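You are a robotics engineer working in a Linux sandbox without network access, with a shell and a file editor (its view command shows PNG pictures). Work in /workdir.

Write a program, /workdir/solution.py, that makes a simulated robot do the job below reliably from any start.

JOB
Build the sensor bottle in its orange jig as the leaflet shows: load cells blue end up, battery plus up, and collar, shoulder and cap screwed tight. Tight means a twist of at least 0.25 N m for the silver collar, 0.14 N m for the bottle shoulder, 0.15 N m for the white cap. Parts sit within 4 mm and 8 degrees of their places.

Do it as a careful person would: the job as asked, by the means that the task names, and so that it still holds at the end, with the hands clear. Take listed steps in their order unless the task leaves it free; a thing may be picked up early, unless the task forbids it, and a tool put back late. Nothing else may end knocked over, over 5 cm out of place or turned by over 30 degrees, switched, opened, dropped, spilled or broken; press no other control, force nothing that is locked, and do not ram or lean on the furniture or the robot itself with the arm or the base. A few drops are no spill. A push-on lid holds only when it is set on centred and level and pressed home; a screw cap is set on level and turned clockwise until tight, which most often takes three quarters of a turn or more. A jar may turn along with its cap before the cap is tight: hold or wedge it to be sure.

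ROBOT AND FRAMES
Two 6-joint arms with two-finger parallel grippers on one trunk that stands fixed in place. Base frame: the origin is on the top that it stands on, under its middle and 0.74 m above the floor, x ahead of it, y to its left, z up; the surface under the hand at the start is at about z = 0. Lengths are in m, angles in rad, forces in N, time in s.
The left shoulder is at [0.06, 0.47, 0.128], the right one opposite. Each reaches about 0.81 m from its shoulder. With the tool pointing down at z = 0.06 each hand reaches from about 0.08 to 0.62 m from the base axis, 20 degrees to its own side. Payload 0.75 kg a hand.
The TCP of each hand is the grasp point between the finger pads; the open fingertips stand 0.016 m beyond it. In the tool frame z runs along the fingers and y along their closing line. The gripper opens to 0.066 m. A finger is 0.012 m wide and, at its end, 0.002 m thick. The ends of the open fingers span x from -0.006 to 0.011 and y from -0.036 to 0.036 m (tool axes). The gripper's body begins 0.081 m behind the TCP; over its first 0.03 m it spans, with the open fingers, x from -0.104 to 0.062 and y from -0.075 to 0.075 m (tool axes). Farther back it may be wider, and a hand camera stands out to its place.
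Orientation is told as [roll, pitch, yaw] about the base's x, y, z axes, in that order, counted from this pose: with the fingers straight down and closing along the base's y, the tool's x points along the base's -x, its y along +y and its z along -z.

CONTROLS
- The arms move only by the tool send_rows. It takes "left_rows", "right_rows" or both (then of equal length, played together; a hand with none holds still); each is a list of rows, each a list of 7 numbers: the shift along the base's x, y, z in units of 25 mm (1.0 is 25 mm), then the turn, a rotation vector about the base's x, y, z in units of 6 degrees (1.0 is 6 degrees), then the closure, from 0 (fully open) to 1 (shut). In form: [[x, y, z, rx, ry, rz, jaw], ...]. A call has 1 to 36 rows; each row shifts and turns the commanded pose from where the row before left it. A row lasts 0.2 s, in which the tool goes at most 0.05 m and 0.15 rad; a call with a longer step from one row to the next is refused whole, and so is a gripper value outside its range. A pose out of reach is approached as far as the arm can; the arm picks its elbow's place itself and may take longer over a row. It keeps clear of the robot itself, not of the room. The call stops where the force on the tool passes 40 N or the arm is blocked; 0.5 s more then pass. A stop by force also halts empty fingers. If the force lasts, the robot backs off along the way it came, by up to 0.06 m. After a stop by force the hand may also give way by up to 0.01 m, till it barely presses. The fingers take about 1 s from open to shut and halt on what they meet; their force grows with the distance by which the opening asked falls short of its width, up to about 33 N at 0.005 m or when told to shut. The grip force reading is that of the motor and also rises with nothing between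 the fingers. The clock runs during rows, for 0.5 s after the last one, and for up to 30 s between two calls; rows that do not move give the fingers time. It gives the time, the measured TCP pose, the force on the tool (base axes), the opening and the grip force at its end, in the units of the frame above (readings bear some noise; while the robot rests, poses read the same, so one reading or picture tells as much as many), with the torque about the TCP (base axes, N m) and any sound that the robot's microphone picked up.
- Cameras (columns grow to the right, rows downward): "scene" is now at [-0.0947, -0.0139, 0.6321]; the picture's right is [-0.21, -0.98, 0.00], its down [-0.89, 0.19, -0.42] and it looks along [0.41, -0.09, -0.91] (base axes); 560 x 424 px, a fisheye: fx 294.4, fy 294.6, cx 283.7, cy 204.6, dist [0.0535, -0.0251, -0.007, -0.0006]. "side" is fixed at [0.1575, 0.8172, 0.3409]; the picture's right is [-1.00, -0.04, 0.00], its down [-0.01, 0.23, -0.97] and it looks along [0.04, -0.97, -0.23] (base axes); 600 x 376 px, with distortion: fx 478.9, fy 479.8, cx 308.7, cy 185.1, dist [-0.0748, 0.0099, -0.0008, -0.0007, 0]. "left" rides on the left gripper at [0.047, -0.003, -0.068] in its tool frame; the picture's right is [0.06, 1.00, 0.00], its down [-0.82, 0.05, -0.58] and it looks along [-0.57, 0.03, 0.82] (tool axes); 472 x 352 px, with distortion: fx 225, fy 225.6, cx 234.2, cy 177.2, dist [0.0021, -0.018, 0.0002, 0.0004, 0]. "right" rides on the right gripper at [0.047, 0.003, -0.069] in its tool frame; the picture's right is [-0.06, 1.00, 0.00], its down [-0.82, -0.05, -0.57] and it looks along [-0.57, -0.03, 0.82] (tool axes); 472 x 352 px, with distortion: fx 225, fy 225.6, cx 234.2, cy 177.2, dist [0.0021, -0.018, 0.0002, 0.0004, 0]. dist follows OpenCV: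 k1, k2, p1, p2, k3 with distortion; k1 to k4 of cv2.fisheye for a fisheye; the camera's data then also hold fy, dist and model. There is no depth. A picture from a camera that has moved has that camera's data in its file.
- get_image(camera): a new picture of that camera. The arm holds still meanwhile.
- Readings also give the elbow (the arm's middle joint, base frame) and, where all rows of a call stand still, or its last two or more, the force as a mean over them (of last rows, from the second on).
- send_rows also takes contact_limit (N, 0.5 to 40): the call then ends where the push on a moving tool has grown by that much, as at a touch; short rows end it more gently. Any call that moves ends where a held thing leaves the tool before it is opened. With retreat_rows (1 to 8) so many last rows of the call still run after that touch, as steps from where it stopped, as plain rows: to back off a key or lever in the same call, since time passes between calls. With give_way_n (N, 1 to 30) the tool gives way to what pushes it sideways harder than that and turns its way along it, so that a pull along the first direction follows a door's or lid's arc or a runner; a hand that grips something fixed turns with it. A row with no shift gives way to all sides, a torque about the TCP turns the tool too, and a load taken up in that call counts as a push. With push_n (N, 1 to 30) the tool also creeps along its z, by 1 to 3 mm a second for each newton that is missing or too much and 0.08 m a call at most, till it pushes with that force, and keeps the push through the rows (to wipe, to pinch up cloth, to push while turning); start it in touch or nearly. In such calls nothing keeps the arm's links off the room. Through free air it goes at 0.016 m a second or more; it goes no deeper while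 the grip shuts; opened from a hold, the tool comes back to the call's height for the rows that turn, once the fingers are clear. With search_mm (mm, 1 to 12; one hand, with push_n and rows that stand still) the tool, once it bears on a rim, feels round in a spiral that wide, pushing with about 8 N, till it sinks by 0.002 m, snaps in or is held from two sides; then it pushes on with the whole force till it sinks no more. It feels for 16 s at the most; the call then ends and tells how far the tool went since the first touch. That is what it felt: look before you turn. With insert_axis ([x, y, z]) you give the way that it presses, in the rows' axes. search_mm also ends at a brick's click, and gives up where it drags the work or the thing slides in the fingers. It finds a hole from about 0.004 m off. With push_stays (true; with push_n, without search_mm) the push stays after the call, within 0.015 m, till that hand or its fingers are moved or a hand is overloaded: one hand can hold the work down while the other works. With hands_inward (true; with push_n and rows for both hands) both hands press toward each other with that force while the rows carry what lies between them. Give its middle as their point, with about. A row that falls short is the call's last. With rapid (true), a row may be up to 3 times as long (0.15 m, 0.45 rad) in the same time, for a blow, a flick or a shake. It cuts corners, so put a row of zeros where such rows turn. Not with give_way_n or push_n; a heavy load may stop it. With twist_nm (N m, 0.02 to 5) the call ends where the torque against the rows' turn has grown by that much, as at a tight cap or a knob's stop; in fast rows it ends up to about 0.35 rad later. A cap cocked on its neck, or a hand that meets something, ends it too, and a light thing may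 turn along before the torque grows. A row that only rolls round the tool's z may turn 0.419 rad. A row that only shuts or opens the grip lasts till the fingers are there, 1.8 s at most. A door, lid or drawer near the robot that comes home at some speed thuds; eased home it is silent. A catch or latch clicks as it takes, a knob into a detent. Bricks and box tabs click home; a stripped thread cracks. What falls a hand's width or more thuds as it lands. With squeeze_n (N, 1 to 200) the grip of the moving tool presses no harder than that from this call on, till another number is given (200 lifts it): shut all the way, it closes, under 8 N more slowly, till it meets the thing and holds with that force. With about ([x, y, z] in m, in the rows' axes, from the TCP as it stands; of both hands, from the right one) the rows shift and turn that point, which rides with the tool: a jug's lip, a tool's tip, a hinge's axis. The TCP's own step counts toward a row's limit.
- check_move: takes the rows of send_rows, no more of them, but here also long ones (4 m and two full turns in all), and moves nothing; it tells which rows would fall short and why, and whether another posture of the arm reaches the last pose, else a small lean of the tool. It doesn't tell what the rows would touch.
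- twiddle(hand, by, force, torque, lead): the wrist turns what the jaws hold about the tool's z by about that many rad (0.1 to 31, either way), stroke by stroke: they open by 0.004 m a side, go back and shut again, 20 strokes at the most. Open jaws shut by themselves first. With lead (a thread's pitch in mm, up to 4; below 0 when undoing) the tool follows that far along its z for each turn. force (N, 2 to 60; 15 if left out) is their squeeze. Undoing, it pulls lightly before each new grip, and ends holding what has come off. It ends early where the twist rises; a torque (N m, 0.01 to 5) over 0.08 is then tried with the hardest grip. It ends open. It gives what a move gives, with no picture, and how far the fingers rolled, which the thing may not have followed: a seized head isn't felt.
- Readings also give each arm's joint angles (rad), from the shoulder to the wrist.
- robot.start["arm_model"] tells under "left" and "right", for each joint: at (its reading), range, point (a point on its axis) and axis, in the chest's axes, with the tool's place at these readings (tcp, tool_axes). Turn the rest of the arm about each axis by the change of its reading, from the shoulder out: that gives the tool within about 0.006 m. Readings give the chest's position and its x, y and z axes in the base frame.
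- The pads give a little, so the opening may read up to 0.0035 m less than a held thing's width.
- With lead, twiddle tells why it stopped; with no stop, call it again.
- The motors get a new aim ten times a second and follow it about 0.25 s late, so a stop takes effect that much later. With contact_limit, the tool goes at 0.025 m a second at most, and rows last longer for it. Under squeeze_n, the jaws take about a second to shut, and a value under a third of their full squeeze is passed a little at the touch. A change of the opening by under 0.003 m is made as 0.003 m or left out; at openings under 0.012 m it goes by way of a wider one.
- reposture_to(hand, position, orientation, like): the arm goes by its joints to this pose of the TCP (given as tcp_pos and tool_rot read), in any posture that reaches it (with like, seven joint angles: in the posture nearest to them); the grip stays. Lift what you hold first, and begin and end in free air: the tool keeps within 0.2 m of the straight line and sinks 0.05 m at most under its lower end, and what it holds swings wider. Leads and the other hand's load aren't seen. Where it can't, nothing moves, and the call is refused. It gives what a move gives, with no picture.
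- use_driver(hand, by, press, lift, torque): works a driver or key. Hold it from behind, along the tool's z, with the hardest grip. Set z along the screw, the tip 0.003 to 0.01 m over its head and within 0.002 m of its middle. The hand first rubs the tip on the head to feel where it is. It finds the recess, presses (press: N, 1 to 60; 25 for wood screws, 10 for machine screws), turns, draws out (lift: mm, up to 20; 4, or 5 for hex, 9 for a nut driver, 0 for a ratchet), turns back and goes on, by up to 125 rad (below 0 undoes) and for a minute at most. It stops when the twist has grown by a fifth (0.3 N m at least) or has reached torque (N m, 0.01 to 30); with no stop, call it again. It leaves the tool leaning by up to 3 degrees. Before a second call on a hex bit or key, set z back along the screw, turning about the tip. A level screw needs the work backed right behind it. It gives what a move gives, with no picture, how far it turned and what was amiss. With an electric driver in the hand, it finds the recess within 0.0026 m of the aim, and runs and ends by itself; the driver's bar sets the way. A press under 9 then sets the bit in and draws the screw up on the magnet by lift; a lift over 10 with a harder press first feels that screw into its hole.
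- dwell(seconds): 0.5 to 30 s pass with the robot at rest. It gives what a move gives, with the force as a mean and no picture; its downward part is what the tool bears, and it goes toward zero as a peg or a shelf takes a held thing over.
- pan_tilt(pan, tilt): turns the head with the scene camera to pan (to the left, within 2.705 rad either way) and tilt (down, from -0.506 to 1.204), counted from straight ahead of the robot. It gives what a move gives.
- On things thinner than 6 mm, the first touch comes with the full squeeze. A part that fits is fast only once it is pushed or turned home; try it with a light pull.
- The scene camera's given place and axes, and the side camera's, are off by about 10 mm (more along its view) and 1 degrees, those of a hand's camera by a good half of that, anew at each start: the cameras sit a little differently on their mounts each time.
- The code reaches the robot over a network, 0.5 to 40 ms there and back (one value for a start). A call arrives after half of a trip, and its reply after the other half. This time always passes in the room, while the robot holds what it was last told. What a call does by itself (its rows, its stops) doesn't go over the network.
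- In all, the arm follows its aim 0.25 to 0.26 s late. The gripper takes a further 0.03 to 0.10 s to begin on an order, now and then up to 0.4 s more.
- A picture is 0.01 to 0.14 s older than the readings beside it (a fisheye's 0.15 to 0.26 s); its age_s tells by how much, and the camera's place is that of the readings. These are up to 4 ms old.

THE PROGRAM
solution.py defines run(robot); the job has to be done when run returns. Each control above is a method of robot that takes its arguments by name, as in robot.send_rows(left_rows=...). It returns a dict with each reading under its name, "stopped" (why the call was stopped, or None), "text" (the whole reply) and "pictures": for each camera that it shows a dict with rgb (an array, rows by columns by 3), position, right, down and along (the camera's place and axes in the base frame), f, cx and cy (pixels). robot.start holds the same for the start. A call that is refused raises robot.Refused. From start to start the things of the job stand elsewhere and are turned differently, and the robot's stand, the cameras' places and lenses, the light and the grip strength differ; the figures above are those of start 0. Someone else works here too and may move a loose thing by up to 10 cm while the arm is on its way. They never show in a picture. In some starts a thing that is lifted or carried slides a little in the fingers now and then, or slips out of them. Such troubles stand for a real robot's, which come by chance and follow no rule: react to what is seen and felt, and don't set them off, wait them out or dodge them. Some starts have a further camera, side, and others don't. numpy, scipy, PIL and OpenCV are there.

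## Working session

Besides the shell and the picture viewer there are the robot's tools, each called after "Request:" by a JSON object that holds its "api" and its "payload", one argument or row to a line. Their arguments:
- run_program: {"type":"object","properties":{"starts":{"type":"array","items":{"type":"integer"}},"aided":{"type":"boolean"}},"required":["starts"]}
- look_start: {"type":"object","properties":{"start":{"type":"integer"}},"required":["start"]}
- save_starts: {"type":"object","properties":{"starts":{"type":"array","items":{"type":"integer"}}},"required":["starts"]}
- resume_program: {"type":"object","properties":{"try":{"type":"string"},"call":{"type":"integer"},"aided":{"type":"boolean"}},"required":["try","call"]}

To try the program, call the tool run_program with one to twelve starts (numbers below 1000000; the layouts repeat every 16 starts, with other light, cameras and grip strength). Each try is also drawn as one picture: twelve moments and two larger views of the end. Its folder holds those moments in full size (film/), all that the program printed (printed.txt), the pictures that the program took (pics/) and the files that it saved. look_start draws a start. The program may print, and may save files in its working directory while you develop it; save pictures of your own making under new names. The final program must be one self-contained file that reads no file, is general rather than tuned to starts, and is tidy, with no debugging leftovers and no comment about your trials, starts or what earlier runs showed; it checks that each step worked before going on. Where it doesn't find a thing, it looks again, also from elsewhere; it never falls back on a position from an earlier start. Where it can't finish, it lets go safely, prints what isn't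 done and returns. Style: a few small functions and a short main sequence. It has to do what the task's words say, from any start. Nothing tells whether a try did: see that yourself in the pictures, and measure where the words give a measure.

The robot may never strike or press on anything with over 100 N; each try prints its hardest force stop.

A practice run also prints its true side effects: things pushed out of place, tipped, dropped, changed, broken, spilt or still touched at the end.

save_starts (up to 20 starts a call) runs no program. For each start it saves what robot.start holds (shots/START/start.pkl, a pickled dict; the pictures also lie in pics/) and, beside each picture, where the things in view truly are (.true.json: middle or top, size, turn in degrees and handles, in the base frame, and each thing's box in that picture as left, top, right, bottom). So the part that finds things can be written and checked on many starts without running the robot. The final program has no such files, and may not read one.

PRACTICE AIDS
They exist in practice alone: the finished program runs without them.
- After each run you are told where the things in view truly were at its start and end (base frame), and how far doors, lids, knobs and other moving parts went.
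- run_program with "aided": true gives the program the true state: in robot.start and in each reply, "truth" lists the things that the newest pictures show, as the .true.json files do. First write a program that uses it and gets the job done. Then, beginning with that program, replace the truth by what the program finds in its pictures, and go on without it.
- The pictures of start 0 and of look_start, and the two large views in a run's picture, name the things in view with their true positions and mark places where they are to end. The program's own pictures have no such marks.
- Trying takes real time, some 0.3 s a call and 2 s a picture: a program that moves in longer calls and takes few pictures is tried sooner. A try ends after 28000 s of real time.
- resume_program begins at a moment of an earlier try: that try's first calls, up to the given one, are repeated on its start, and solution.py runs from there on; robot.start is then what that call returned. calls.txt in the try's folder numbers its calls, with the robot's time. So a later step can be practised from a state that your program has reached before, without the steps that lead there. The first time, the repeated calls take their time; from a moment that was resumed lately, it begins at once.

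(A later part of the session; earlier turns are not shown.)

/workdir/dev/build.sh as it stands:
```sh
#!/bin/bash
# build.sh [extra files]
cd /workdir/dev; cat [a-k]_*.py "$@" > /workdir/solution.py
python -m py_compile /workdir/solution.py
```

View /tmp/m.png

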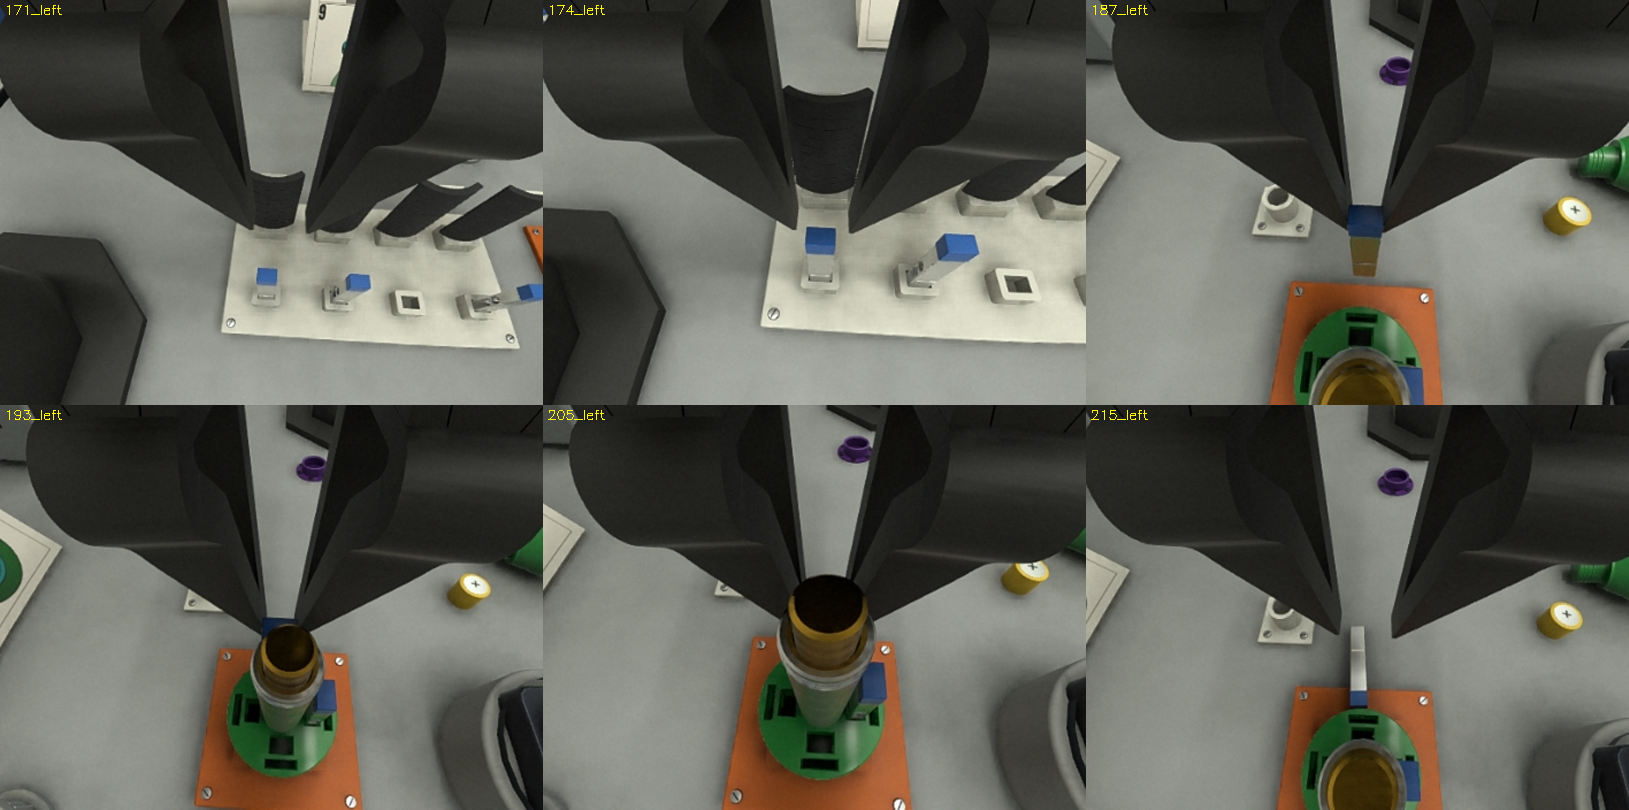

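```bash
cd /workdir/dev; cat z_debug.py; cat tS.py; cat t22.py; cat f_plan.py
```

```text
# ================================================================ development hooks
import pickle, time, os
np.set_printoptions(precision=1, suppress=True, linewidth=200)
DBG = dict(calls=0, n=0, t0=time.time(), truth=None)
LOG = open("log.txt", "w")
def fmt(a):
    if isinstance(a, np.ndarray) and a.shape == (6,): return "[%s mm %s deg]" % (np.round(a[:3] / MM, 1), np.round(a[3:] / DEG, 1))
    if isinstance(a, (float, np.floating)): return "%.2f" % a
    return str(a)
def log(*a):
    LOG.write("%4d " % DBG["calls"] + " ".join(fmt(x) for x in a) + "\n"); LOG.flush()
def overlay(view, bodies, sc=2):
    im = np.clip(255 * (np.clip(view.rgb, 0, 255) / 255) ** 0.8, 0, 255).astype(np.uint8)[..., ::-1]
    im = cv2.resize(im, None, fx=sc, fy=sc, interpolation=cv2.INTER_CUBIC)
    for k, (b, e) in enumerate([x for x in zip(bodies, outline(view, bodies, 4)) if x[1] is not None]):
        for u in view.project(apply(b.T, e[0])) if len(e[0]) else []:
            u = (u + .5) * sc - .5
            cv2.circle(im, (int(round(u[0])), int(round(u[1]))), 1, [(0, 255, 255), (255, 0, 255), (255, 255, 0), (0, 0, 255)][k % 4], -1)
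    return im if view.fisheye else im[::-1, ::-1].copy()
def note(tag, view=None, bodies=None, *a):
    if view is not None:
        os.makedirs("ov", exist_ok=True)
        cv2.imwrite("ov/%04d%s.jpg" % (DBG["calls"], a[0] if tag == "search" else ""), overlay(view, bodies))
        a = a + tuple("%.2f/%d" % (b.match, b.count) for b in bodies if b.cov is not None)
    log(tag, *a)
class Spy:
    def __init__(self, robot):
        self.robot, self.start, self.Refused = robot, robot.start, robot.Refused
        DBG["truth"] = robot.start.get("truth")
    def __getattr__(self, name):
        if name.startswith("__"): raise AttributeError(name)
        f = getattr(self.robot, name)
        def call(**kw):
            r = f(**kw); DBG["calls"] += 1
            if name == "get_image" and r.get("truth"): DBG["truth"] = r["truth"]
            if r.get("stopped"): log("STOPPED", name, r["stopped"])
            for k in r:
                if k not in self.start and k not in ("truth", "taken") and "mean force" not in k and "joints allow" not in k: log("EXTRA", name, k, str(r[k])[:200])
            for line in r.get("text", "").splitlines():
                if any(w in line.lower() for w in ("sound", "heard", "thud", "crack", "click")): log("SOUND", line[:200])
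            return r
        return call
def truth(word, near=None):
    T = DBG["truth"] or []
    T = T["things"] if isinstance(T, dict) else T
    L = [t for t in T if word in t["name"]]
    if near is not None: L = sorted(L, key=lambda t: norm(np.array(t["centre"]) - near))[:1]
    return [(t["centre"], t.get("yaw"), t.get("tilt")) for t in L]
def checkpoint(bench, tag):
    robot = bench.robot
    bench.robot = None
    for a in bench.arms: a.robot = None
    def plain(x):
        if isinstance(x, (Thing, Arm, Calibration, Chain, Bench, Place, Grip)):
            if id(x) not in ids:
                ids[id(x)] = len(objs); objs.append(None)
                objs[ids[id(x)]] = (type(x).__name__, {k: plain(v) for k, v in x.__dict__.items() if k != "mesh"})
            return ("@", ids[id(x)])
        if isinstance(x, list): return [plain(v) for v in x if not isinstance(v, tuple)]
        if isinstance(x, dict): return {k: plain(v) for k, v in x.items()}
        return x
    ids, objs = {}, []
    plain(bench)
    pickle.dump((DBG["calls"], objs), open("state_%d.pkl" % DBG["calls"], "wb"))
    bench.robot = robot
    for a in bench.arms: a.robot = robot
    log("=== checkpoint", tag, "real %.0f s" % (time.time() - DBG["t0"]))
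def restore(path, robot):
    DBG["calls"], objs = pickle.load(open(path, "rb"))
    made = [globals()[n].__new__(globals()[n]) for n, _ in objs]
    def live(x):
        if isinstance(x, tuple) and len(x) == 2 and isinstance(x[0], str) and x[0] == "@": return made[x[1]]
        if isinstance(x, list): return [live(v) for v in x]
        if isinstance(x, dict): return {k: live(v) for k, v in x.items()}
        return x
    for m, (n, d) in zip(made, objs):
        m.__dict__.update({k: live(v) for k, v in d.items()})
        if n == "Thing": m.mesh = mesh_of(m.kind)
        if n in ("Arm", "Bench"): m.robot = robot
    return made[0]
def describe(leg, target):
    arm, grip, take, put, place = leg
    return "%s w%.0f t%d -> %s" % (arm.side, grip.width, grip.tilt, "direct" if place is target else "%s %s" % (np.round(place.T[:2, 3] / MM).astype(int), "up" if place.T[2, 2] > 0.5 else "lying"))
STATE="/workdir/runs/078_start107/state_755.pkl"; KIND="collar"; NEAR={'collar': (-20.0, 1034.0)}
def plan(bench, arm, part):
    for torque in (0.3, 0.4):
        regrip(bench, arm, part, 0)
        arm.call(arm.robot.twiddle, hand=arm.side, by=2.5, force=30, torque=torque, lead=2)
        print(torque, [l for l in arm.reply["text"].splitlines() if ":" not in l[:28] or "roll" in l or "twid" in l], yaw_of(arm, KIND))
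        arm.lead = np.zeros(6); arm.held = part
        let_go(arm, Place(part.T, 0))
    sweep(bench, arm, part, 1042, 3, 0, 0.65, 4)
    regrip(bench, arm, part, -2)
    arm.call(arm.robot.send_rows, **{arm.side + "_rows": [[0, 0, 0, 0, 0, -1.5, 1]] * 14}, twist_nm=0.25)
    print("fast", arm.reply["stopped"], arm.twist, yaw_of(arm, KIND))
    arm.lead = np.zeros(6)
    let_go(arm, Place(part.T, 0))
    sweep(bench, arm, part, 1042, 3, 0, 0.65, 3)

_tighten = tighten
def tighten(bench, part):
    _tighten(bench, part)
    arm = [a for a in bench.arms if not bench.parked(a)][0]
    q = arm.joints(raised(part.T, 0.02) @ part.grip.grasps[0])
    bench.travel(arm, np.r_[q[:5], 0])
    spot(bench, arm, part, SEATED, 6)
    part.T = pose(part.T[:3, 3])
    y0 = truth(part.kind)[0][1]
    pinch(arm, part, pose(turn=Z * angle_about(Z, Y, arm.tool[:3, 1])) @ part.grip.grasps[0])
    out = []
    for i in range(12):
        arm.roll(-2.5 * DEG); tw = -arm.twist
        arm.robot.get_image(camera=arm.side)
        y = (truth(part.kind)[0][1] - y0 + 180) % 360 - 180
        out.append("%d/%d" % (tw * 100, y))
        if y > 12 or tw > 0.55: break
    log("UNDO", part.kind, *out)
    let_go(arm, Place(part.T, 0))
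    part.T = raised(part.place.T, -part.place.sink)
    _tighten(bench, part)


# ---------------------------------------------------------------- keeping clear of things

class Thing:
    """Something on the table: its pose, and for a part, the place where it rests."""

    def __init__(self, kind, T, place=None):
        self.kind, self.T, self.place, self.mesh = kind, T, place, mesh_of(kind)
        self.grip = self.grasp = self.in_hand = None
        self.last_places, self.mishaps, self.twists, self.turns = [place], [], [], 0

    @property
    def cloud(self):
        return apply(self.T, cloud_of(self.kind, SPACING.get(self.kind, 2.5)))


@cache
def mesh_of(kind):
    return Mesh(SHAPES[kind])


@cache
def cloud_of(kind, spacing):
    return mesh_of(kind).cloud(spacing)


@cache
def hand_cloud(width):
    """Points on a hand with this opening, and the room that each of them needs."""
    body = block(0, 0, 76, 150, -111, -81, "finger") + block(-21, 0, 166, 56, -150, -81, "finger")
    body += block(0, 0, 80, 90, -240, -111, "finger") + block(50, 0, 24, 24, -81, -56, "finger")
    knuckles = loft(rectangle(0, width / 2 + 24, -81, 60, 36), rectangle(0, width / 2 + 12.3, -26, 34, 16), "finger")
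    clouds = [Mesh(finger_faces(width)).cloud(2.5), Mesh(mirrored(knuckles)).cloud(8), Mesh(body).cloud(16)]
    return np.concatenate(clouds), np.repeat([0, 4 * MM, 8 * MM], [len(cloud) for cloud in clouds])


class Space:
    """What is in one arm's way."""

    def __init__(self, bench, arm, without=()):
        other = bench.other(arm)
        clouds = [thing.cloud for thing in bench.things if thing not in (*without, arm.held)]
        if other not in without:
            clouds.append(apply(other.tool, hand_cloud(other.OPEN)[0]))
        self.arm, self.tree = arm, cKDTree(np.concatenate(clouds))

    def room(self, q, width, load=None):
        """How near the hand, the points that it carries and the forearm come to anything."""
        points, needs = hand_cloud(round(width))
        if load is not None:
            points, needs = np.r_[points, load], np.r_[needs, np.zeros(len(load))]
        forearm = np.linspace(*self.arm.chain.joint_axes(q)[0][[2, 4]], 8)
        points, needs = apply(self.arm.calibration.tool(q), points), np.r_[needs, [0.04] * 8]
        near = np.r_[self.tree.query(points, distance_upper_bound=0.04)[0],
                     self.tree.query(forearm, distance_upper_bound=0.08)[0]]
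        return min(0.03, (np.minimum(near, np.r_[points, forearm][:, 2]) - needs).min())

    def passable(self, a, b, load, ends):
        """Whether the way from posture a to b keeps clear; near the route's ends less room will do."""
        count = int(self.arm.sweep(a, b) / 0.012) + 2
        for q in np.linspace(a, b, count)[np.argsort(np.arange(count) * 0.618 % 1)]:
            tip = self.arm.chain.forward(q)[:3, 3]
            needed = min(0.022, *(0.7 * room + 0.2 * norm(tip - place) for place, room in ends))
            if self.room(q, self.arm.width, load) < needed:
                return False
        return True

    def route(self, goal):
        """Postures that lead the arm to the goal posture without touching anything."""
        arm, rng = self.arm, np.random.default_rng(0)
        load = apply(arm.held.in_hand, cloud_of(arm.held.kind, 4)) if arm.held else None
        ends = [(arm.chain.forward(q)[:3, 3], self.room(q, arm.width, load)) for q in (arm.q, goal)]
        if self.passable(arm.q, goal, load, ends):
            return [goal]
        exits = [arm.q], [goal]
        for i in range(120):
            found, others = exits[i % 2], exits[1 - i % 2]
            noise = rng.normal(size=6) * [0.2, 0.2, 0.2, 0.2, 0.2, 0.6] * np.clip((i - 5) / 30, 0, 1.5)
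            q = found[0] + noise + (0.1 + 0.1 * (i // 2 % 4)) * np.array([0, -1, 0, 0, 0.7, 0])
            q = np.clip(q, LIMITS[0], LIMITS[1])
            if not self.passable(found[0], q, load, ends):
                continue
            found.append(q)
            for other in sorted(others, key=lambda other: norm(other - q))[:3]:
                if self.passable(q, other, load, ends):
                    return [q, other][::1 - 2 * (i % 2)] + [goal]
        raise Setback(f"the {arm.side} arm finds no free way")


LIMITS = np.array([[-1.2, -1.2, 0.42, -2.4, 0.25, -2.95], [2.7, 1.1, 2.75, 2.4, 2.12, 2.95]])
SPACING = {"frame": 1.5, "cell": 1.5, "pad": 2, "rack": 4, "jig": 4, "leaflet": 6, "scope": 10, "bin": 12,
           "mast": 8, "foot": 8}
FOOT = (placed(lathe([(112, 0), (112, 2.4), (0, 2.4)], "black", steps=8), pose(turn=Z * 22.5 * DEG))
        + block(-138.5, 0, 117, 115, 0, 2.41, "black") + block(-132, 0, 113, 81, 2.4, 50, "black")
        + lathe([(62, 2.4), (62, 78.5), (0, 78.5)], "black", steps=24))
SHAPES.update({
    "leaflet": [([(0, -210, 0), (135, -210, 265), (135, 210, 265), (0, 210, 0)], "white")],
    "scope": block(60, -35, 150, 310, 0, 165, "metal") + block(-15, 0, 1, 185, 42, 145, "black"),
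    "bin": block(0, 0, 240, 160, 0, 125, "blue"),
    "mast": lathe([(58, 0), (58, 12), (0, 12)], "black")
    + loft(rectangle(0, 0, 0, 75, 70), rectangle(-190, 0, 600, 60, 55), "black"),
    "foot": FOOT + lathe([(109, 0), (117, 35), (117, 70), (110, 92), (62, 134), (62, 170), (0, 170)],
                         "black", steps=24),
})


def strain(q):
    """How near a posture is to the limits of the joints; None beyond them."""
    if q is None or np.any(q < LIMITS[0]) or np.any(q > LIMITS[1]):
        return None
    left = np.minimum(q - LIMITS[0], LIMITS[1] - q)
    return np.sum(np.clip(1 - left / [0.3, 0.2, 0.3, 1.2, 0.15, 0.8], 0, 1) ** 2) + 0.05 * q[5] ** 2
```

```bash
cd /workdir/dev; cat b_vis.py
```

```text
# ---------------------------------------------------------------- fitting models to pictures

COLOURS = {
    "table": (130, 130, 130), "orange": (180, 88, 35), "green": (40, 125, 50),
    "hole": (12, 25, 12), "black": (32, 32, 32), "blue": (50, 85, 165),
    "white": (195, 192, 185), "brass": (150, 105, 25), "purple": (68, 32, 95),
    "yellow": (190, 150, 30), "teal": (40, 135, 135), "metal": (135, 135, 135),
    "finger": (32, 32, 32), "blind": (32, 32, 32),
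}
STUFF = {name: i for i, name in enumerate(COLOURS)}


def tint(rgb):
    """Brightness (as a logarithm) and two hue values that hardly change with the light."""
    rgb = np.asarray(rgb, np.float32)
    r, g, b = rgb[..., 0], rgb[..., 1], rgb[..., 2]
    total = r + g + b + 60
    return np.stack([0.25 * np.log(total), (r - g) / total, (r + g - 2 * b) / total / 1.7], -1)


TINTS = tint(list(COLOURS.values()))


class Mesh:
    """Triangles with a material each, and the edges between them."""

    def __init__(self, faces):
        tris = [(f[0], f[i], f[i + 1], STUFF[m]) for f, m in faces for i in range(1, len(f) - 1)]
        corners = np.array([t[:3] for t in tris], float) * MM
        normals = np.cross(corners[:, 1] - corners[:, 0], corners[:, 2] - corners[:, 0])
        keep = norm(normals) > 1e-12
        self.corners, self.normals = corners[keep], unit(normals[keep] * 1e6)
        self.stuff, self.areas = np.array([t[3] for t in tris])[keep], norm(normals[keep]) / 2
        sides = {}
        for i, tri in enumerate(np.round(self.corners, 6).tolist()):
            for a, b in ((0, 1), (1, 2), (2, 0)):
                sides.setdefault(tuple(sorted((tuple(tri[a]), tuple(tri[b])))), []).append(i)
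        self.edges = np.array(list(sides))
        self.beside = np.array([(f[0], f[-1]) for f in sides.values()])
        a, b = self.beside.T
        self.sharp = ((a == b) | (self.stuff[a] != self.stuff[b])
                      | (np.sum(self.normals[a] * self.normals[b], 1) < 0.8))

    def cloud(self, spacing):
        """Points all over the surface, about so many millimetres apart."""
        return self.samples(int(self.areas.sum() / (spacing * MM) ** 2) + 1)

    def samples(self, count):
        share = np.cumsum(self.areas) / self.areas.sum()
        chosen = np.searchsorted(share, (np.arange(count) + 0.5) / count)
        weights = np.random.default_rng(0).dirichlet([0.7] * 3, count)
        return np.einsum("ij,ijk->ik", weights, self.corners[chosen])


class Body:
    """A mesh at a pose in the camera's frame.  With a covariance, the pose is to be fitted."""

    def __init__(self, mesh, T, cov=None):
        self.mesh, self.T, self.prior, self.cov = mesh, T, T, cov
        self.match, self.count, self.doubt = 0.0, 0, cov


class View:
    """One picture and its lens."""

    def __init__(self, picture):
        self.rgb = picture["rgb"].astype(np.float32)
        self.focal = np.array([picture["f"], picture["fy"]])
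        self.centre = np.array([picture["cx"], picture["cy"]])
        self.dist = np.array(picture["dist"], float)
        self.fisheye = picture["model"] == "fisheye"
        axes = np.array([picture["right"], picture["down"], picture["along"]]).T
        self.T = pose(picture["position"], Rotation.from_matrix(axes).as_matrix())
        pixels = self.rgb[::4, ::4].reshape(-1, 3)
        grey = pixels[(np.ptp(pixels, axis=1) < 0.25 * pixels.max(1)) & (pixels.max(1) > 75)]
        if len(grey) > 200:
            self.rgb *= (135 / np.median(grey, axis=0)).astype(np.float32)
        self.tint = tint(self.rgb)

    def project(self, points):
        """Pixels of points given in the camera's frame."""
        xy = points[..., :2] / np.maximum(points[..., 2:], 1e-3)
        r2 = np.sum(xy ** 2, -1, keepdims=True)
        if self.fisheye:
            r = np.sqrt(r2) + 1e-9
            t = np.arctan(r)
            xy = xy * t * (1 + sum(k * t ** (2 * i + 2) for i, k in enumerate(self.dist))) / r
        else:
            k1, k2, p1, p2, k3 = self.dist
            r2 = np.minimum(r2, 2.5)
            p = np.array([p2, p1])
            xy = xy * (1 + k1 * r2 + k2 * r2 ** 2 + k3 * r2 ** 3 + 2 * (xy @ p)[..., None]) + r2 * p
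        return xy * self.focal + self.centre

    def inside(self, pixels, margin=3):
        size = np.array(self.rgb.shape[1::-1])
        return np.all((pixels > margin) & (pixels < size - 1 - margin), -1)


def first_hits(rays, corners):
    """For each ray (z = 1), the index of the nearest triangle that it meets (or -1), and its depth."""
    a, b, c = corners.transpose(1, 0, 2)
    sides = np.stack([np.cross(b, c), np.cross(c, a), np.cross(a, b)])
    sides /= np.sum(a * sides[0], 1)[:, None] + 1e-30
    flat = corners[..., :2] / np.maximum(corners[..., 2:], 1e-4)
    low, high = flat.min(1), flat.max(1)
    hits, depths = np.full(len(rays), -1), np.full(len(rays), np.inf)
    for batch in np.array_split(np.argsort(rays[:, 0]), len(rays) // 100 + 1):
        near = np.flatnonzero(np.all((high >= rays[batch, :2].min(0, initial=9))
                                     & (low <= rays[batch, :2].max(0, initial=-9)), 1))
        if len(near):
            weights = sides[:, near] @ rays[batch].T
            nearness = np.where(weights.min(0) >= 0, weights.sum(0), 0)
            hits[batch] = np.where(nearness.max(0) > 0, near[nearness.argmax(0)], -1)
            depths[batch] = 1 / (nearness.max(0) + 1e-9)
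    return hits, depths


def outline(view, bodies, spacing=2.5):
    """For each body: points and directions of its visible edges, and the materials beside them."""
    corners = [apply(b.T, b.mesh.corners) for b in bodies]
    front = [np.sum(c[:, 0] * (b.mesh.normals @ b.T[:3, :3].T), 1) < 0 for b, c in zip(bodies, corners)]
    shown = np.flatnonzero(np.concatenate(front))
    scene = np.concatenate(corners)[shown]
    stuff = np.concatenate([b.mesh.stuff for b in bodies])
    result = []
    for body, facing in zip(bodies, front):
        if body.cov is None:
            result.append(None)
            continue
        f = facing[body.mesh.beside]
        chosen = (f[:, 0] != f[:, 1]) | (body.mesh.sharp & f.any(1))
        ends = body.mesh.edges[chosen]
        pixels = view.project(apply(body.T, ends))
        total = np.r_[0, np.cumsum(np.minimum(norm(pixels[:, 1] - pixels[:, 0]), 400))]
        marks = np.arange(spacing / 2, total[-1], spacing)
        edge = np.searchsorted(total, marks) - 1
        along = ends[edge, 1] - ends[edge, 0]
        points = ends[edge, 0] + along * ((marks - total[edge]) / np.diff(total)[edge])[:, None]
        seen = apply(body.T, points)
        rays = seen / np.maximum(seen[:, 2:], 1e-3)
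        keep = (seen[:, 2] > 0.02) & (norm(rays[:, :2]) < 1.6) & view.inside(view.project(seen))
        points, along, rays = points[keep], unit(along[keep]), rays[keep]
        across = unit(np.cross(rays, along @ body.T[:3, :3].T) * [1, 1, 0]) * 2e-4
        hits, depths = first_hits(np.r_[rays - across, rays + across], scene)
        visible = depths.reshape(2, -1).max(0) > seen[keep, 2] - 0.3 * MM
        sides = np.where(hits < 0, STUFF["table"], stuff[shown[hits]]).reshape(2, -1).T
        visible &= np.any(sides != STUFF["finger"], axis=1) & np.all(sides != STUFF["blind"], axis=1)
        result.append((points[visible], along[visible], sides[visible]))
    return result


def edge_normals(view, T, points, along):
    seen = apply(T, points)
    pixels = view.project(seen)
    tangent = unit(view.project(seen + 1e-4 * along @ T[:3, :3].T) - pixels)
    return seen, pixels, np.c_[-tangent[:, 1], tangent[:, 0]]


def edge_evidence(view, pixels, normals, sides, reach):
    """Along each normal: offsets, the picture's contrast there, and how it suits the materials."""
    offsets = np.arange(-reach - 0.5, reach + 0.6, 0.5)
    line = pixels[:, None] + offsets[:, None] * normals[:, None]
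    tangent = np.c_[normals[:, 1], -normals[:, 0]][:, None]
    grids = [(line + k * tangent).astype(np.float32) for k in (-1, 0, 1)]
    rgb = sum(cv2.remap(view.rgb, g, None, cv2.INTER_CUBIC, borderMode=cv2.BORDER_REPLICATE)
              for g in grids) / 3
    contrast = norm(rgb[:, 2:] - rgb[:, :-2])
    tints = tint(np.maximum(rgb, 0))
    wide = np.pad(tints, ((0, 0), (1, 1), (0, 0)), "edge")
    change = wide[:, 4:] - wide[:, :-4]
    expected = TINTS[sides[:, 1]] - TINTS[sides[:, 0]]
    size = norm(expected)[:, None]
    known = np.sum(change * expected[:, None], 2) / (size + 1e-6)
    suits = np.clip(known / (0.3 * size + 0.01), 0, 1) * np.clip(known / (norm(change) + 1e-6), 0, 1)
    shading = np.abs(change[..., 0])
    blind = 0.5 * np.clip(shading / 0.06, 0, 1) * (shading / (norm(change) + 1e-6)) ** 4
    return offsets[1:-1], contrast, np.where(size > 0.07, suits, blind)


def pose_slopes(view, T, seen, pixels, normals):
    """How far each edge moves along its normal for a shift and turn of the body."""
    shift = np.stack([np.sum((view.project(seen + 1e-5 * e) - pixels) * normals, 1) / 1e-5
                      for e in np.eye(3)], 1)
    return np.c_[shift, np.cross(seen - T[:3, 3], shift)]


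def slide_into_place(view, body, edges, reach):
    """Coarse fit: the shift across the picture, then each other likely change, that suits best."""
    def score(shifts):
        index = np.clip(np.round((shifts - offsets[0]) * 2).astype(int), 0, len(offsets) - 1)
        return suits[np.arange(len(points)), index].mean(1)

    points, along, sides = (e[::1 + len(e) // 400] for e in edges)
    seen, pixels, normals = edge_normals(view, body.T, points, along)
    offsets, _, suits = edge_evidence(view, pixels, normals, sides, int(reach * 1.5))
    suits = cv2.blur(cv2.dilate(suits.astype(np.float32), np.ones((1, 3))), (5, 1))
    grid = np.mgrid[-reach:reach + 1, -reach:reach + 1].reshape(2, -1).T
    shift = grid[np.argmax(score(grid @ normals.T) * (1 - 0.15 * (norm(grid) / reach) ** 2))]
    slopes = pose_slopes(view, body.T, seen, pixels, normals)
    lhs = slopes.T @ slopes / len(points) * 4 + np.linalg.inv(body.cov)
    step = np.linalg.solve(lhs, slopes.T @ (normals @ shift) / len(points) * 4)
    root = np.linalg.cholesky(body.cov)
    for mode in np.linalg.svd(slopes @ root, full_matrices=False)[2] @ root.T:
        sizes = np.linspace(-1, 1, 31) * min(3, reach / np.abs(slopes @ mode).max())
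        step += mode * sizes[np.argmax(score((step + sizes[:, None] * mode) @ slopes.T) - 0.002 * sizes ** 2)]
    body.T = moved(body.T, step)


def nearest_edges(view, pixels, normals, sides, reach):
    """The offset of the best edge near each point, and how far it is to be trusted."""
    offsets, contrast, suits = edge_evidence(view, pixels, normals, sides, int(reach + 1))
    mid = contrast[:, 1:-1]
    peak = (mid >= contrast[:, :-2]) & (mid > contrast[:, 2:])
    worth = peak * suits[:, 1:-1] * np.clip(mid / 14, 0, 1)
    best = (worth * np.exp(-0.5 * (offsets[1:-1] / (0.7 * reach)) ** 2)).argmax(1)
    rows = np.arange(len(best))
    a, b, c = (contrast[rows, best + k] for k in range(3))
    fine = np.clip(0.25 * (a - c) / (a - 2 * b + c - 1e-6), -0.25, 0.25)
    return offsets[best + 1] + fine, worth[rows, best]


def refine(view, body, edges, reach):
    """One round of the fine fit.  All edges between the same two materials may be a little off alike."""
    points, along, sides = edges
    seen, pixels, normals = edge_normals(view, body.T, points, along)
    found, worth = nearest_edges(view, pixels, normals, sides, reach)
    pairs = sides.min(1) * len(STUFF) + sides.max(1)
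    blur = (pairs[:, None] == np.unique(pairs)) * np.sign(sides[:, :1] - sides[:, 1:]) * 0.2
    slopes = np.c_[pose_slopes(view, body.T, seen, pixels, normals), blur]
    stiff, (back, step) = np.eye(slopes.shape[1]), np.zeros((2, slopes.shape[1]))
    stiff[:6, :6], back[:6] = np.linalg.inv(body.cov), gap(body.T, body.prior)
    for width in (1.5 * reach, reach, 0.7 * reach, 0.7 * reach):
        weight = worth * np.clip(1 - ((found - slopes @ step) / width) ** 2, 0, 1) ** 2
        lhs = slopes.T * weight @ slopes + stiff
        step = np.linalg.solve(lhs, slopes.T @ (weight * found) + stiff @ back)
    body.T = moved(body.T, step[:6])
    good = (np.abs(found - slopes @ step) < 1.0) & (worth > 0.15)
    clear = norm(TINTS[sides[:, 1]] - TINTS[sides[:, 0]]) > 0.07
    telling = [clear] * bool(clear.mean() > 0.25 or clear.sum() > 30) + [~clear] * bool(clear.mean() <= 0.25)
    body.match, body.count = max(good[edges].mean() for edges in telling), int(good.sum())
    body.doubt = np.linalg.inv(lhs)[:6, :6]


def fit(view, bodies, reach=12):
    """Fits the poses of all bodies that have a covariance; the others only hide things."""
    for stage in ((0,), (5, 4, 3), (2.5, 2, 1.5), (1.5, 1.5))[0 if reach else 1:]:
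        for body, edges in zip(bodies, outline(view, bodies)):
            if edges is None or len(edges[0]) < 12:
                continue
            for width in stage:
                refine(view, body, edges, width) if width else slide_into_place(view, body, edges, reach)


def best_fit(view, mesh, guesses, cov, reach, others=()):
    """Fits the mesh from each of these poses.  Returns the body that suits the picture best."""
    bodies = [Body(mesh, T, cov) for T in guesses]
    for body in bodies:
        fit(view, [body, *others], reach)
    best = max(bodies, key=lambda body: body.match)
    fit(view, [best, *others], 4)
    return best
```

```bash
cd /workdir/dev; cat > tC.py <<'E'

STACK = []
_slots = frame_slots
def frame_slots(frame):
    s = _slots(frame); s.pop("pad"); return s
def recover(bench, part):
    raise SystemExit
E
./build.sh z_debug.py tC.py
```

```text
(no output)
```

Request:
{"api": "run_program", "payload": {
  "starts": [126],
  "aided": true
}}

```text
start 126: the program ran to its end; ended at 377 s after 344 calls; force stops 0; side effects: sb cell2 is still touched; picture: runs/084_start126/film.png
truly, at the start (base frame, m): load cell middle [0.125, 0.278, 0.038], turned 0.0 degrees; black grip pad middle [0.181, 0.277, 0.051], turned 180.0 degrees; load cell middle [0.125, 0.223, 0.038], turned 0.0 degrees; black grip pad middle [0.181, 0.222, 0.051], turned 180.0 degrees; load cell middle [0.125, 0.168, 0.038], turned 0.0 degrees; black grip pad middle [0.181, 0.168, 0.051], turned 180.0 degrees; load cell middle [0.125, 0.113, 0.038], turned 0.0 degrees; black grip pad middle [0.181, 0.112, 0.051], turned 180.0 degrees; brass weight middle [0.22, -0.125, 0.062], turned -90.0 degrees; purple sensor board middle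 [0.124, -0.317, 0.007], turned 20.0 degrees; yellow battery middle [-0.003, -0.129, 0.011], turned 166.0 degrees; teal light ring middle [0.284, -0.254, 0.005], turned -75.0 degrees; silver collar middle [0.313, 0.062, 0.015], turned 108.0 degrees; bottle shoulder middle [-0.073, -0.176, 0.025], turned -41.0 degrees; white cap middle [-0.064, -0.322, 0.009], turned -86.0 degrees; oscilloscope scale knob middle [0.409, -0.545, 0.115], turned to 0.0 degrees (shut 0.0, open 270.0)
truly, at the end (base frame, m): load cell middle [0.125, 0.278, 0.038], turned 0.0 degrees; black grip pad middle [0.181, 0.277, 0.051], turned 180.0 degrees; load cell middle [0.156, -0.04, 0.087], turned -90.0 degrees; black grip pad middle [0.181, 0.222, 0.051], turned 180.0 degrees; load cell middle [0.138, -0.02, 0.058], turned 0.0 degrees; black grip pad middle [0.181, 0.168, 0.051], turned 180.0 degrees; load cell middle [0.125, 0.113, 0.038], turned 0.0 degrees; black grip pad middle [0.181, 0.112, 0.051], turned 180.0 degrees; brass weight middle [0.155, -0.019, 0.082], turned -75.0 degrees; purple sensor board middle [0.124, -0.317, 0.007], turned 20.0 degrees; yellow battery middle [-0.003, -0.129, 0.011], turned 166.0 degrees; teal light ring middle [0.284, -0.254, 0.005], turned -75.0 degrees; silver collar middle [0.313, 0.062, 0.015], turned 108.0 degrees; bottle shoulder middle [-0.073, -0.176, 0.025], turned -41.0 degrees; white cap middle [-0.064, -0.322, 0.009], turned -86.0 degrees; bottle frame middle [0.155, -0.02, 0.066], turned -90.0 degrees
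truly, parts that move: oscilloscope scale knob turns from 0 (shut) to 270 (open) degrees: 0 at the start, 0 to 0 on the way, 0 at the end
```

```bash
cd /workdir/runs/084_start126; grep -v "   step" log.txt | cut -c1-230 | tail -95
```

```text
   7 search jig 4.13 [153.8 -20.1  -0. ] 0.70/130
   7 search rack 10.25 [154.  194.3  -0. ] 0.78/471
   7 search stand 5.20 [ 220.4 -125.2   -0. ] 0.93/76
   7 search scope 7.52 [ 444.4 -401.7   -0. ] 0.95/128
   7 search bin 1.33 [465.7 518.2  -0. ] 0.37/47
   7 search shoulder 5.99 [-108.9 -166.4   37.9] 0.94/66
   7 search board 6.08 [ 123.5 -314.7   -0. ] 1.00/55
   7 search battery 0.94 [  -3.7 -128.4    0. ] 0.57/20
   7 search ring 4.76 [ 282.8 -253.1   -0. ] 0.94/42
   7 search collar 4.70 [309.5  60.8  -0. ] 0.82/87
   7 search cap 2.18 [ -63.6 -319.    -0. ] 0.59/21
  19 fingers left [[-2.8  5.2  7.5] mm [-0.6 -0.1  0. ] deg] 1.00/211
  19 calibrate left [[ 1.9 -2.8 -3. ] mm [ 0.2  0.5 -2.2] deg] 0.91/356
  19 calibrate left [[-0.5  1.9  5. ] mm [-0.1 -0.2 -1. ] deg] 0.73/242
  19 calibrate left [[ 1.7  0.8 -1. ] mm [-0.1  0.3  0.3] deg] 0.87/336
  19 calibrate left [[ 0.7  0.1 -0.5] mm [-0.1  0.1 -0.2] deg] 0.92/393
  19 calibrate left [[-7.1 -2.8 -2.9] mm [ 1.  -0.8 -0.9] deg] 0.44/157
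  33 fingers right [[ 1.5 -4.5 -5.4] mm [ 0.1  0.4 -0.4] deg] 1.00/243
  33 calibrate right [[2.1 1.6 0.4] mm [-0.6 -1.1  3.4] deg] 0.89/366
  33 calibrate right [[-1.5  0.  -0.5] mm [ 0.1 -0.4 -0.1] deg] 0.85/357
  33 calibrate right [[-0.3  0.4 -0.2] mm [-0.1 -0.1  0.4] deg] 0.88/359
  33 calibrate right [[4.  4.  8.6] mm [-0.5  0.1  1.2] deg] 0.77/257
  33 calibrate right [[ 5.4 -3.6 -0.1] mm [0.6 0.8 1.2] deg] 0.78/250
  33 === checkpoint calibrated real 118 s
  33 plan weight 0.32 right w14 t10 -> direct
  36 spot weight [[ 0.2 -0.1 -0.1] mm [-0.2 -0.3  0.1] deg] 0.83/46
  41 spot weight [[-0.1  0.3 -0.1] mm [ 0.1  0.2 -0.3] deg] 0.83/78
  50 lowered [[ 0.  -0.2  0.2] mm [-0.4  0.1  0.1] deg]
  51 gripped 13.00
  55 line_up frame [[0.  0.1 0.1] mm [0.2 0.1 0.1] deg] weight [[0.1 1.6 1.2] mm [ 0.7 -0.  -0. ] deg] 0.88/139 0.85/100
  60 line_up frame [[-0.1 -0.5  0.1] mm [-0.1  0.2  0.1] deg] weight [[ 0.1 -0.   0.1] mm [ 0.1 -0.1 -0. ] deg] 0.79/158 0.87/102
  71 mouth [[  0.5   0.3 100.4] mm [-0.3 -0.3  0.2] deg]
  92 PECK weight height 6.2 [[-1.   0.6  6.2] mm [ 0.3 -0.2  0.2] deg] [1.4, 2.0, 2.5]
  93 line_up frame [[-0.3 -0.3 -0.2] mm [ 0.3 -0.2  0.2] deg] weight [[0.2 0.5 0.1] mm [ 0.3 -0.1  0. ] deg] 0.85/292 0.67/29
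  93 BOTTOM [[-0.3  1.1  6.6] mm [0.3 0.1 0.1] deg]
 101 spot weight [[ 0.1 -1.8 -0.3] mm [-1.   0.3 -7.1] deg] 0.74/24
 101 PLACED weight [[ 0.1 -1.8 -0.3] mm [-1.   0.3 -7.1] deg] [([0.155, -0.02, 0.082], -75.0, 0)] [([0.155, -0.02, 0.066], -90.0, 0)]
 101 === checkpoint weight real 200 s
 101 plan cell 0.96 left w12 t22 -> direct
 105 spot cell [[ 2.7  2.3 -0.2] mm [ 0.7 -1.1 -0.3] deg] 1.00/64
 107 spot cell [[-2.1 -0.2  0.1] mm [-0.2  1.8 -0. ] deg] 0.89/86
 113 lowered [[ 0.8  0.1 -0.5] mm [-0.   0.5 -0.1] deg]
 114 gripped 11.10
 118 line_up frame [[-0.7 -0.8  0.3] mm [-0.   0.1 -0. ] deg] cell [[0.4 0.1 0.1] mm [ 0.5 -0.6  0.5] deg] 0.91/224 0.96/94
 123 line_up frame [[-0.8 -0.9  0.6] mm [ 0.   0.2 -0. ] deg] cell [[-0.9  0.  -0. ] mm [0.1 1.  0.1] deg] 0.86/312 0.74/83
 139 mouth [[-0.4 -1.3 16.5] mm [-0.8 -0.1 -0.3] deg]
 143 PECK cell height 6.4 [[-0.1  0.1  6.4] mm [ 0.  -0.1 -0.1] deg] [1.1, 0.5, 2.4]
 144 line_up frame [[-0.7 -0.9  0.7] mm [ 0.1  0.1 -0.1] deg] cell [[-0.1  0.4 -0.1] mm [0.2 0.2 0. ] deg] 0.85/309 0.80/82
 144 BOTTOM [[-0.3  0.5  6.2] mm [ 0.2  0.2 -0. ] deg]
 155 spot cell [[ 2.  -0.3 -0.1] mm [ 0.1 -1.1 -0.2] deg] 0.95/60
 155 PLACED cell [[ 2.  -0.3 -0.1] mm [ 0.1 -1.1 -0.2] deg] [([0.138, -0.02, 0.058], 0.0, 0)] [([0.155, -0.02, 0.066], -90.0, 0)]
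 155 === checkpoint cell real 275 s
 155 plan cell 0.87 left w12 t-4 -> direct
 158 spot cell [[-0.4  4.6  0.6] mm [ 1.6  1.2 -0.3] deg] 0.89/31
 163 spot cell [[ 0.5 -0.5 -0.5] mm [-0.2 -0.7 -0.1] deg] 0.84/46
 171 lowered [[-0.  -0.2 -0.3] mm [0.6 0.  0.3] deg]
 172 gripped 11.10
 176 line_up frame [[-1.5 -0.7  1. ] mm [ 0.1  0.  -0.2] deg] cell [[-1.  -1.5 -0.3] mm [-1.2  1.  -0.2] deg] 0.84/255 0.85/48
 180 line_up frame [[-0.9 -0.7  0.2] mm [-0.6 -0.1 -0.3] deg] cell [[-0.2  0.4 -0.7] mm [-0.7 -0.1  0.2] deg] 0.85/292 0.75/18
 188 mouth [[ 0.1  0.6 15.3] mm [-0.4 -0.2  0.2] deg]
 196 PECK cell height 13.2 [[-0.1 -2.8 13.2] mm [-1.1 -0.1  0.3] deg] [-0.2, 8.1, 8.5]
 198 line_up frame [[-1.3 -0.5  0.1] mm [-0.5  0.1 -0.1] deg] cell [[-0.  -0.1  0. ] mm [ 0.1 -0.  -0. ] deg] 0.83/279 0.76/19
 201 mouth [[ 0.2  0.7 14.9] mm [ 0.8  0.1 -0.3] deg]
 207 PECK cell height 13.3 [[ 0.4 -0.9 13.3] mm [-0.9 -0.1 -0.1] deg] [1.9, -3.9, 11.6]
 209 line_up frame [[-1.3 -0.2  0.1] mm [-0.5 -0.  -0. ] deg] cell [[-0.  -0.  -0.1] mm [-0.1 -0.   0. ] deg] 0.84/284 0.64/16
 212 mouth [[ 0.3 -0.2 16.5] mm [0.4 0.  0.1] deg]
 219 PECK cell height 13.1 [[ 0.1 -0.4 13.1] mm [-0.6 -0.2  0. ] deg] [2.0, -3.2, 14.8]
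 222 line_up frame [[-1.  -0.3  0.3] mm [-0.5 -0.1 -0.1] deg] cell [[ 0.  -0.  -0.1] mm [-0.  0. -0.] deg] 0.87/291 0.71/17
 225 mouth [[ 1.3 -1.2 15.3] mm [ 0.6  0.1 -0. ] deg]
 232 PECK cell height 12.9 [[ 1.1 -0.5 12.9] mm [-0.4 -0.1 -0.1] deg] [-1.8, 9.3, 8.7]
 234 line_up frame [[-1.1 -0.4  0.1] mm [-0.5  0.  -0.2] deg] cell [[0.2 0.1 0. ] mm [-0.   0.1 -0.3] deg] 0.84/288 0.81/22
 236 mouth [[ 0.9  0.8 15.8] mm [ 0.7  0.2 -0.2] deg]
 243 PECK cell height 12.8 [[ 0.8  0.3 12.8] mm [-0.5 -0.   0.2] deg] [-2.3, 8.5, 8.2]
 245 line_up frame [[-1.1 -0.4  0.2] mm [-0.4  0.  -0.2] deg] cell [[0.  0.  0.1] mm [0.1 0.  0. ] deg] 0.87/294 0.74/21
 247 mouth [[ 1.8 -0.3 16.7] mm [0.7 0.  0.4] deg]
 254 PECK cell height 13.1 [[ 0.7 -2.  13.1] mm [-0.6 -0.3 -0.2] deg] [2.1, 1.6, 9.8]
 259 line_up frame [[-1.2 -0.4  0.1] mm [-0.9 -0.  -0.3] deg] cell [[0. 0. 0.] mm [0. 0. 0.] deg] 0.83/291 0.00/0
 263 mouth [[ 2.2 -2.2 16. ] mm [ 0.7 -0.1  0.2] deg]
 271 PECK cell height 13.0 [[ 1.6 -0.7 13. ] mm [-1.  -0.3  0.1] deg] [0.1, 0.6, 6.9]
 273 line_up frame [[-1.2 -0.2  0.2] mm [-0.7 -0.  -0. ] deg] cell [[-0. -0.  0.] mm [0. 0. 0.] deg] 0.85/292 0.81/17
 277 mouth [[-0.4  0.2 15.1] mm [ 0.8  0.1 -0.1] deg]
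 284 PECK cell height 12.5 [[-0.4 -0.8 12.5] mm [-0.9 -0.2 -0.1] deg] [-2.4, 5.1, 6.9]
 286 line_up frame [[-1.3 -0.3  0.4] mm [-0.5 -0.  -0.1] deg] cell [[-0.2 -0.1 -0. ] mm [ 0.  -0.1  0.2] deg] 0.87/296 0.81/22
 288 mouth [[ 1.1 -0.3 14.8] mm [ 0.8 -0.1  0.3] deg]
 296 PECK cell height 12.4 [[ 0.6 -1.  12.4] mm [-0.6 -0.1  0.2] deg] [-1.5, 9.5, 8.9]
 299 line_up frame [[-1.1 -0.6  0.1] mm [-0.5 -0.  -0.1] deg] cell [[ 0.  -0.  -0.1] mm [-0.1  0.  -0. ] deg] 0.85/291 0.79/22
 302 mouth [[ 0.4  1.5 15.9] mm [ 0.9  0.2 -0.2] deg]
 311 PECK cell height 12.4 [[ 0.7  0.2 12.4] mm [-0.7 -0.1  0.1] deg] [-0.5, 3.5, 10.3]
 314 line_up frame [[-1.  -0.4  0.2] mm [-0.5 -0.1  0.1] deg] cell [[ 0.1 -0.   0.1] mm [ 0.1  0.  -0.1] deg] 0.86/295 0.81/22
 316 mouth [[ 2.2  0.1 15.3] mm [ 1.   0.  -0.3] deg]
 324 PECK cell height 12.3 [[ 0.3 -0.4 12.3] mm [-0.6 -0.3 -0.2] deg] [1.5, 8.1, 9.1]
 329 line_up frame [[-1.1 -0.6  0.2] mm [-0.5  0.  -0.1] deg] cell [[ 0. -0.  0.] mm [ 0.  0. -0.] deg] 0.82/285 0.76/16
 335 mouth [[ 1.8 -1.  16.7] mm [0.5 0.  0.1] deg]
 343 PECK cell height 12.1 [[ 1.6 -0.8 12.1] mm [-0.9 -0.2  0. ] deg] [-2.5, 7.6, 7.5]
 344 SETBACK the cell does not go into its place [([0.138, -0.02, 0.058], 0.0, 0)]
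```

```bash
cd /workdir/runs/084_start126; python - <<'E'
import cv2, numpy as np
ims=[]
for n in ("0118","0163","0176","0180","0198","0329"):
    im=cv2.imread(f"ov/{n}.jpg"); c=im[250:620,330:630]; c=cv2.resize(c,None,fx=1.7,fy=1.7,interpolation=cv2.INTER_CUBIC); cv2.putText(c,n,(5,20),0,0.7,(0,255,255),2); ims.append(c)
cv2.imwrite("/tmp/m.png", np.vstack([np.hstack(ims[:3]),np.hstack(ims[3:])]))
E
grep -n '"cell"' -A8 /workdir/dev/c_shapes.py | head -40; cat /workdir/dev/c_shapes.py | sed -n 1,200p | grep -n "def cell" -A22
```

```text
97:    "cell": block(0, 0, 8, 12, 0, 54.4, "metal") + block(0, 0, 8, 12, 54.4, 64, "blue"),
98-    "pad": pad_faces(),
99-    "collar": lathe([(0, 0), (30.8, 0), (30.8, 5), (25, 5), (25, 29), (22.7, 29), (22.7, 24), (0, 24)],
100-                    "metal"),
101-    "board": lathe([(0, 0), (22.3, 0), (22.3, 1.8), (15.3, 1.8), (15.3, 13), (12.7, 13), (12.7, 2), (0, 2)],
102-                   "purple"),
103-    "battery": lathe([(0, 0), (12.1, 0), (12.1, 21), (9.7, 21), (0, 21)], ["yellow"] * 3 + ["metal"]),
104-    "shoulder": lathe([(0, 25), (28, 25), (28, 0), (30.8, 0), (30.8, 29.5), (17.4, 58.2), (12.9, 58.2),
105-                       (12.9, 79), (0, 79)], "green"),
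```

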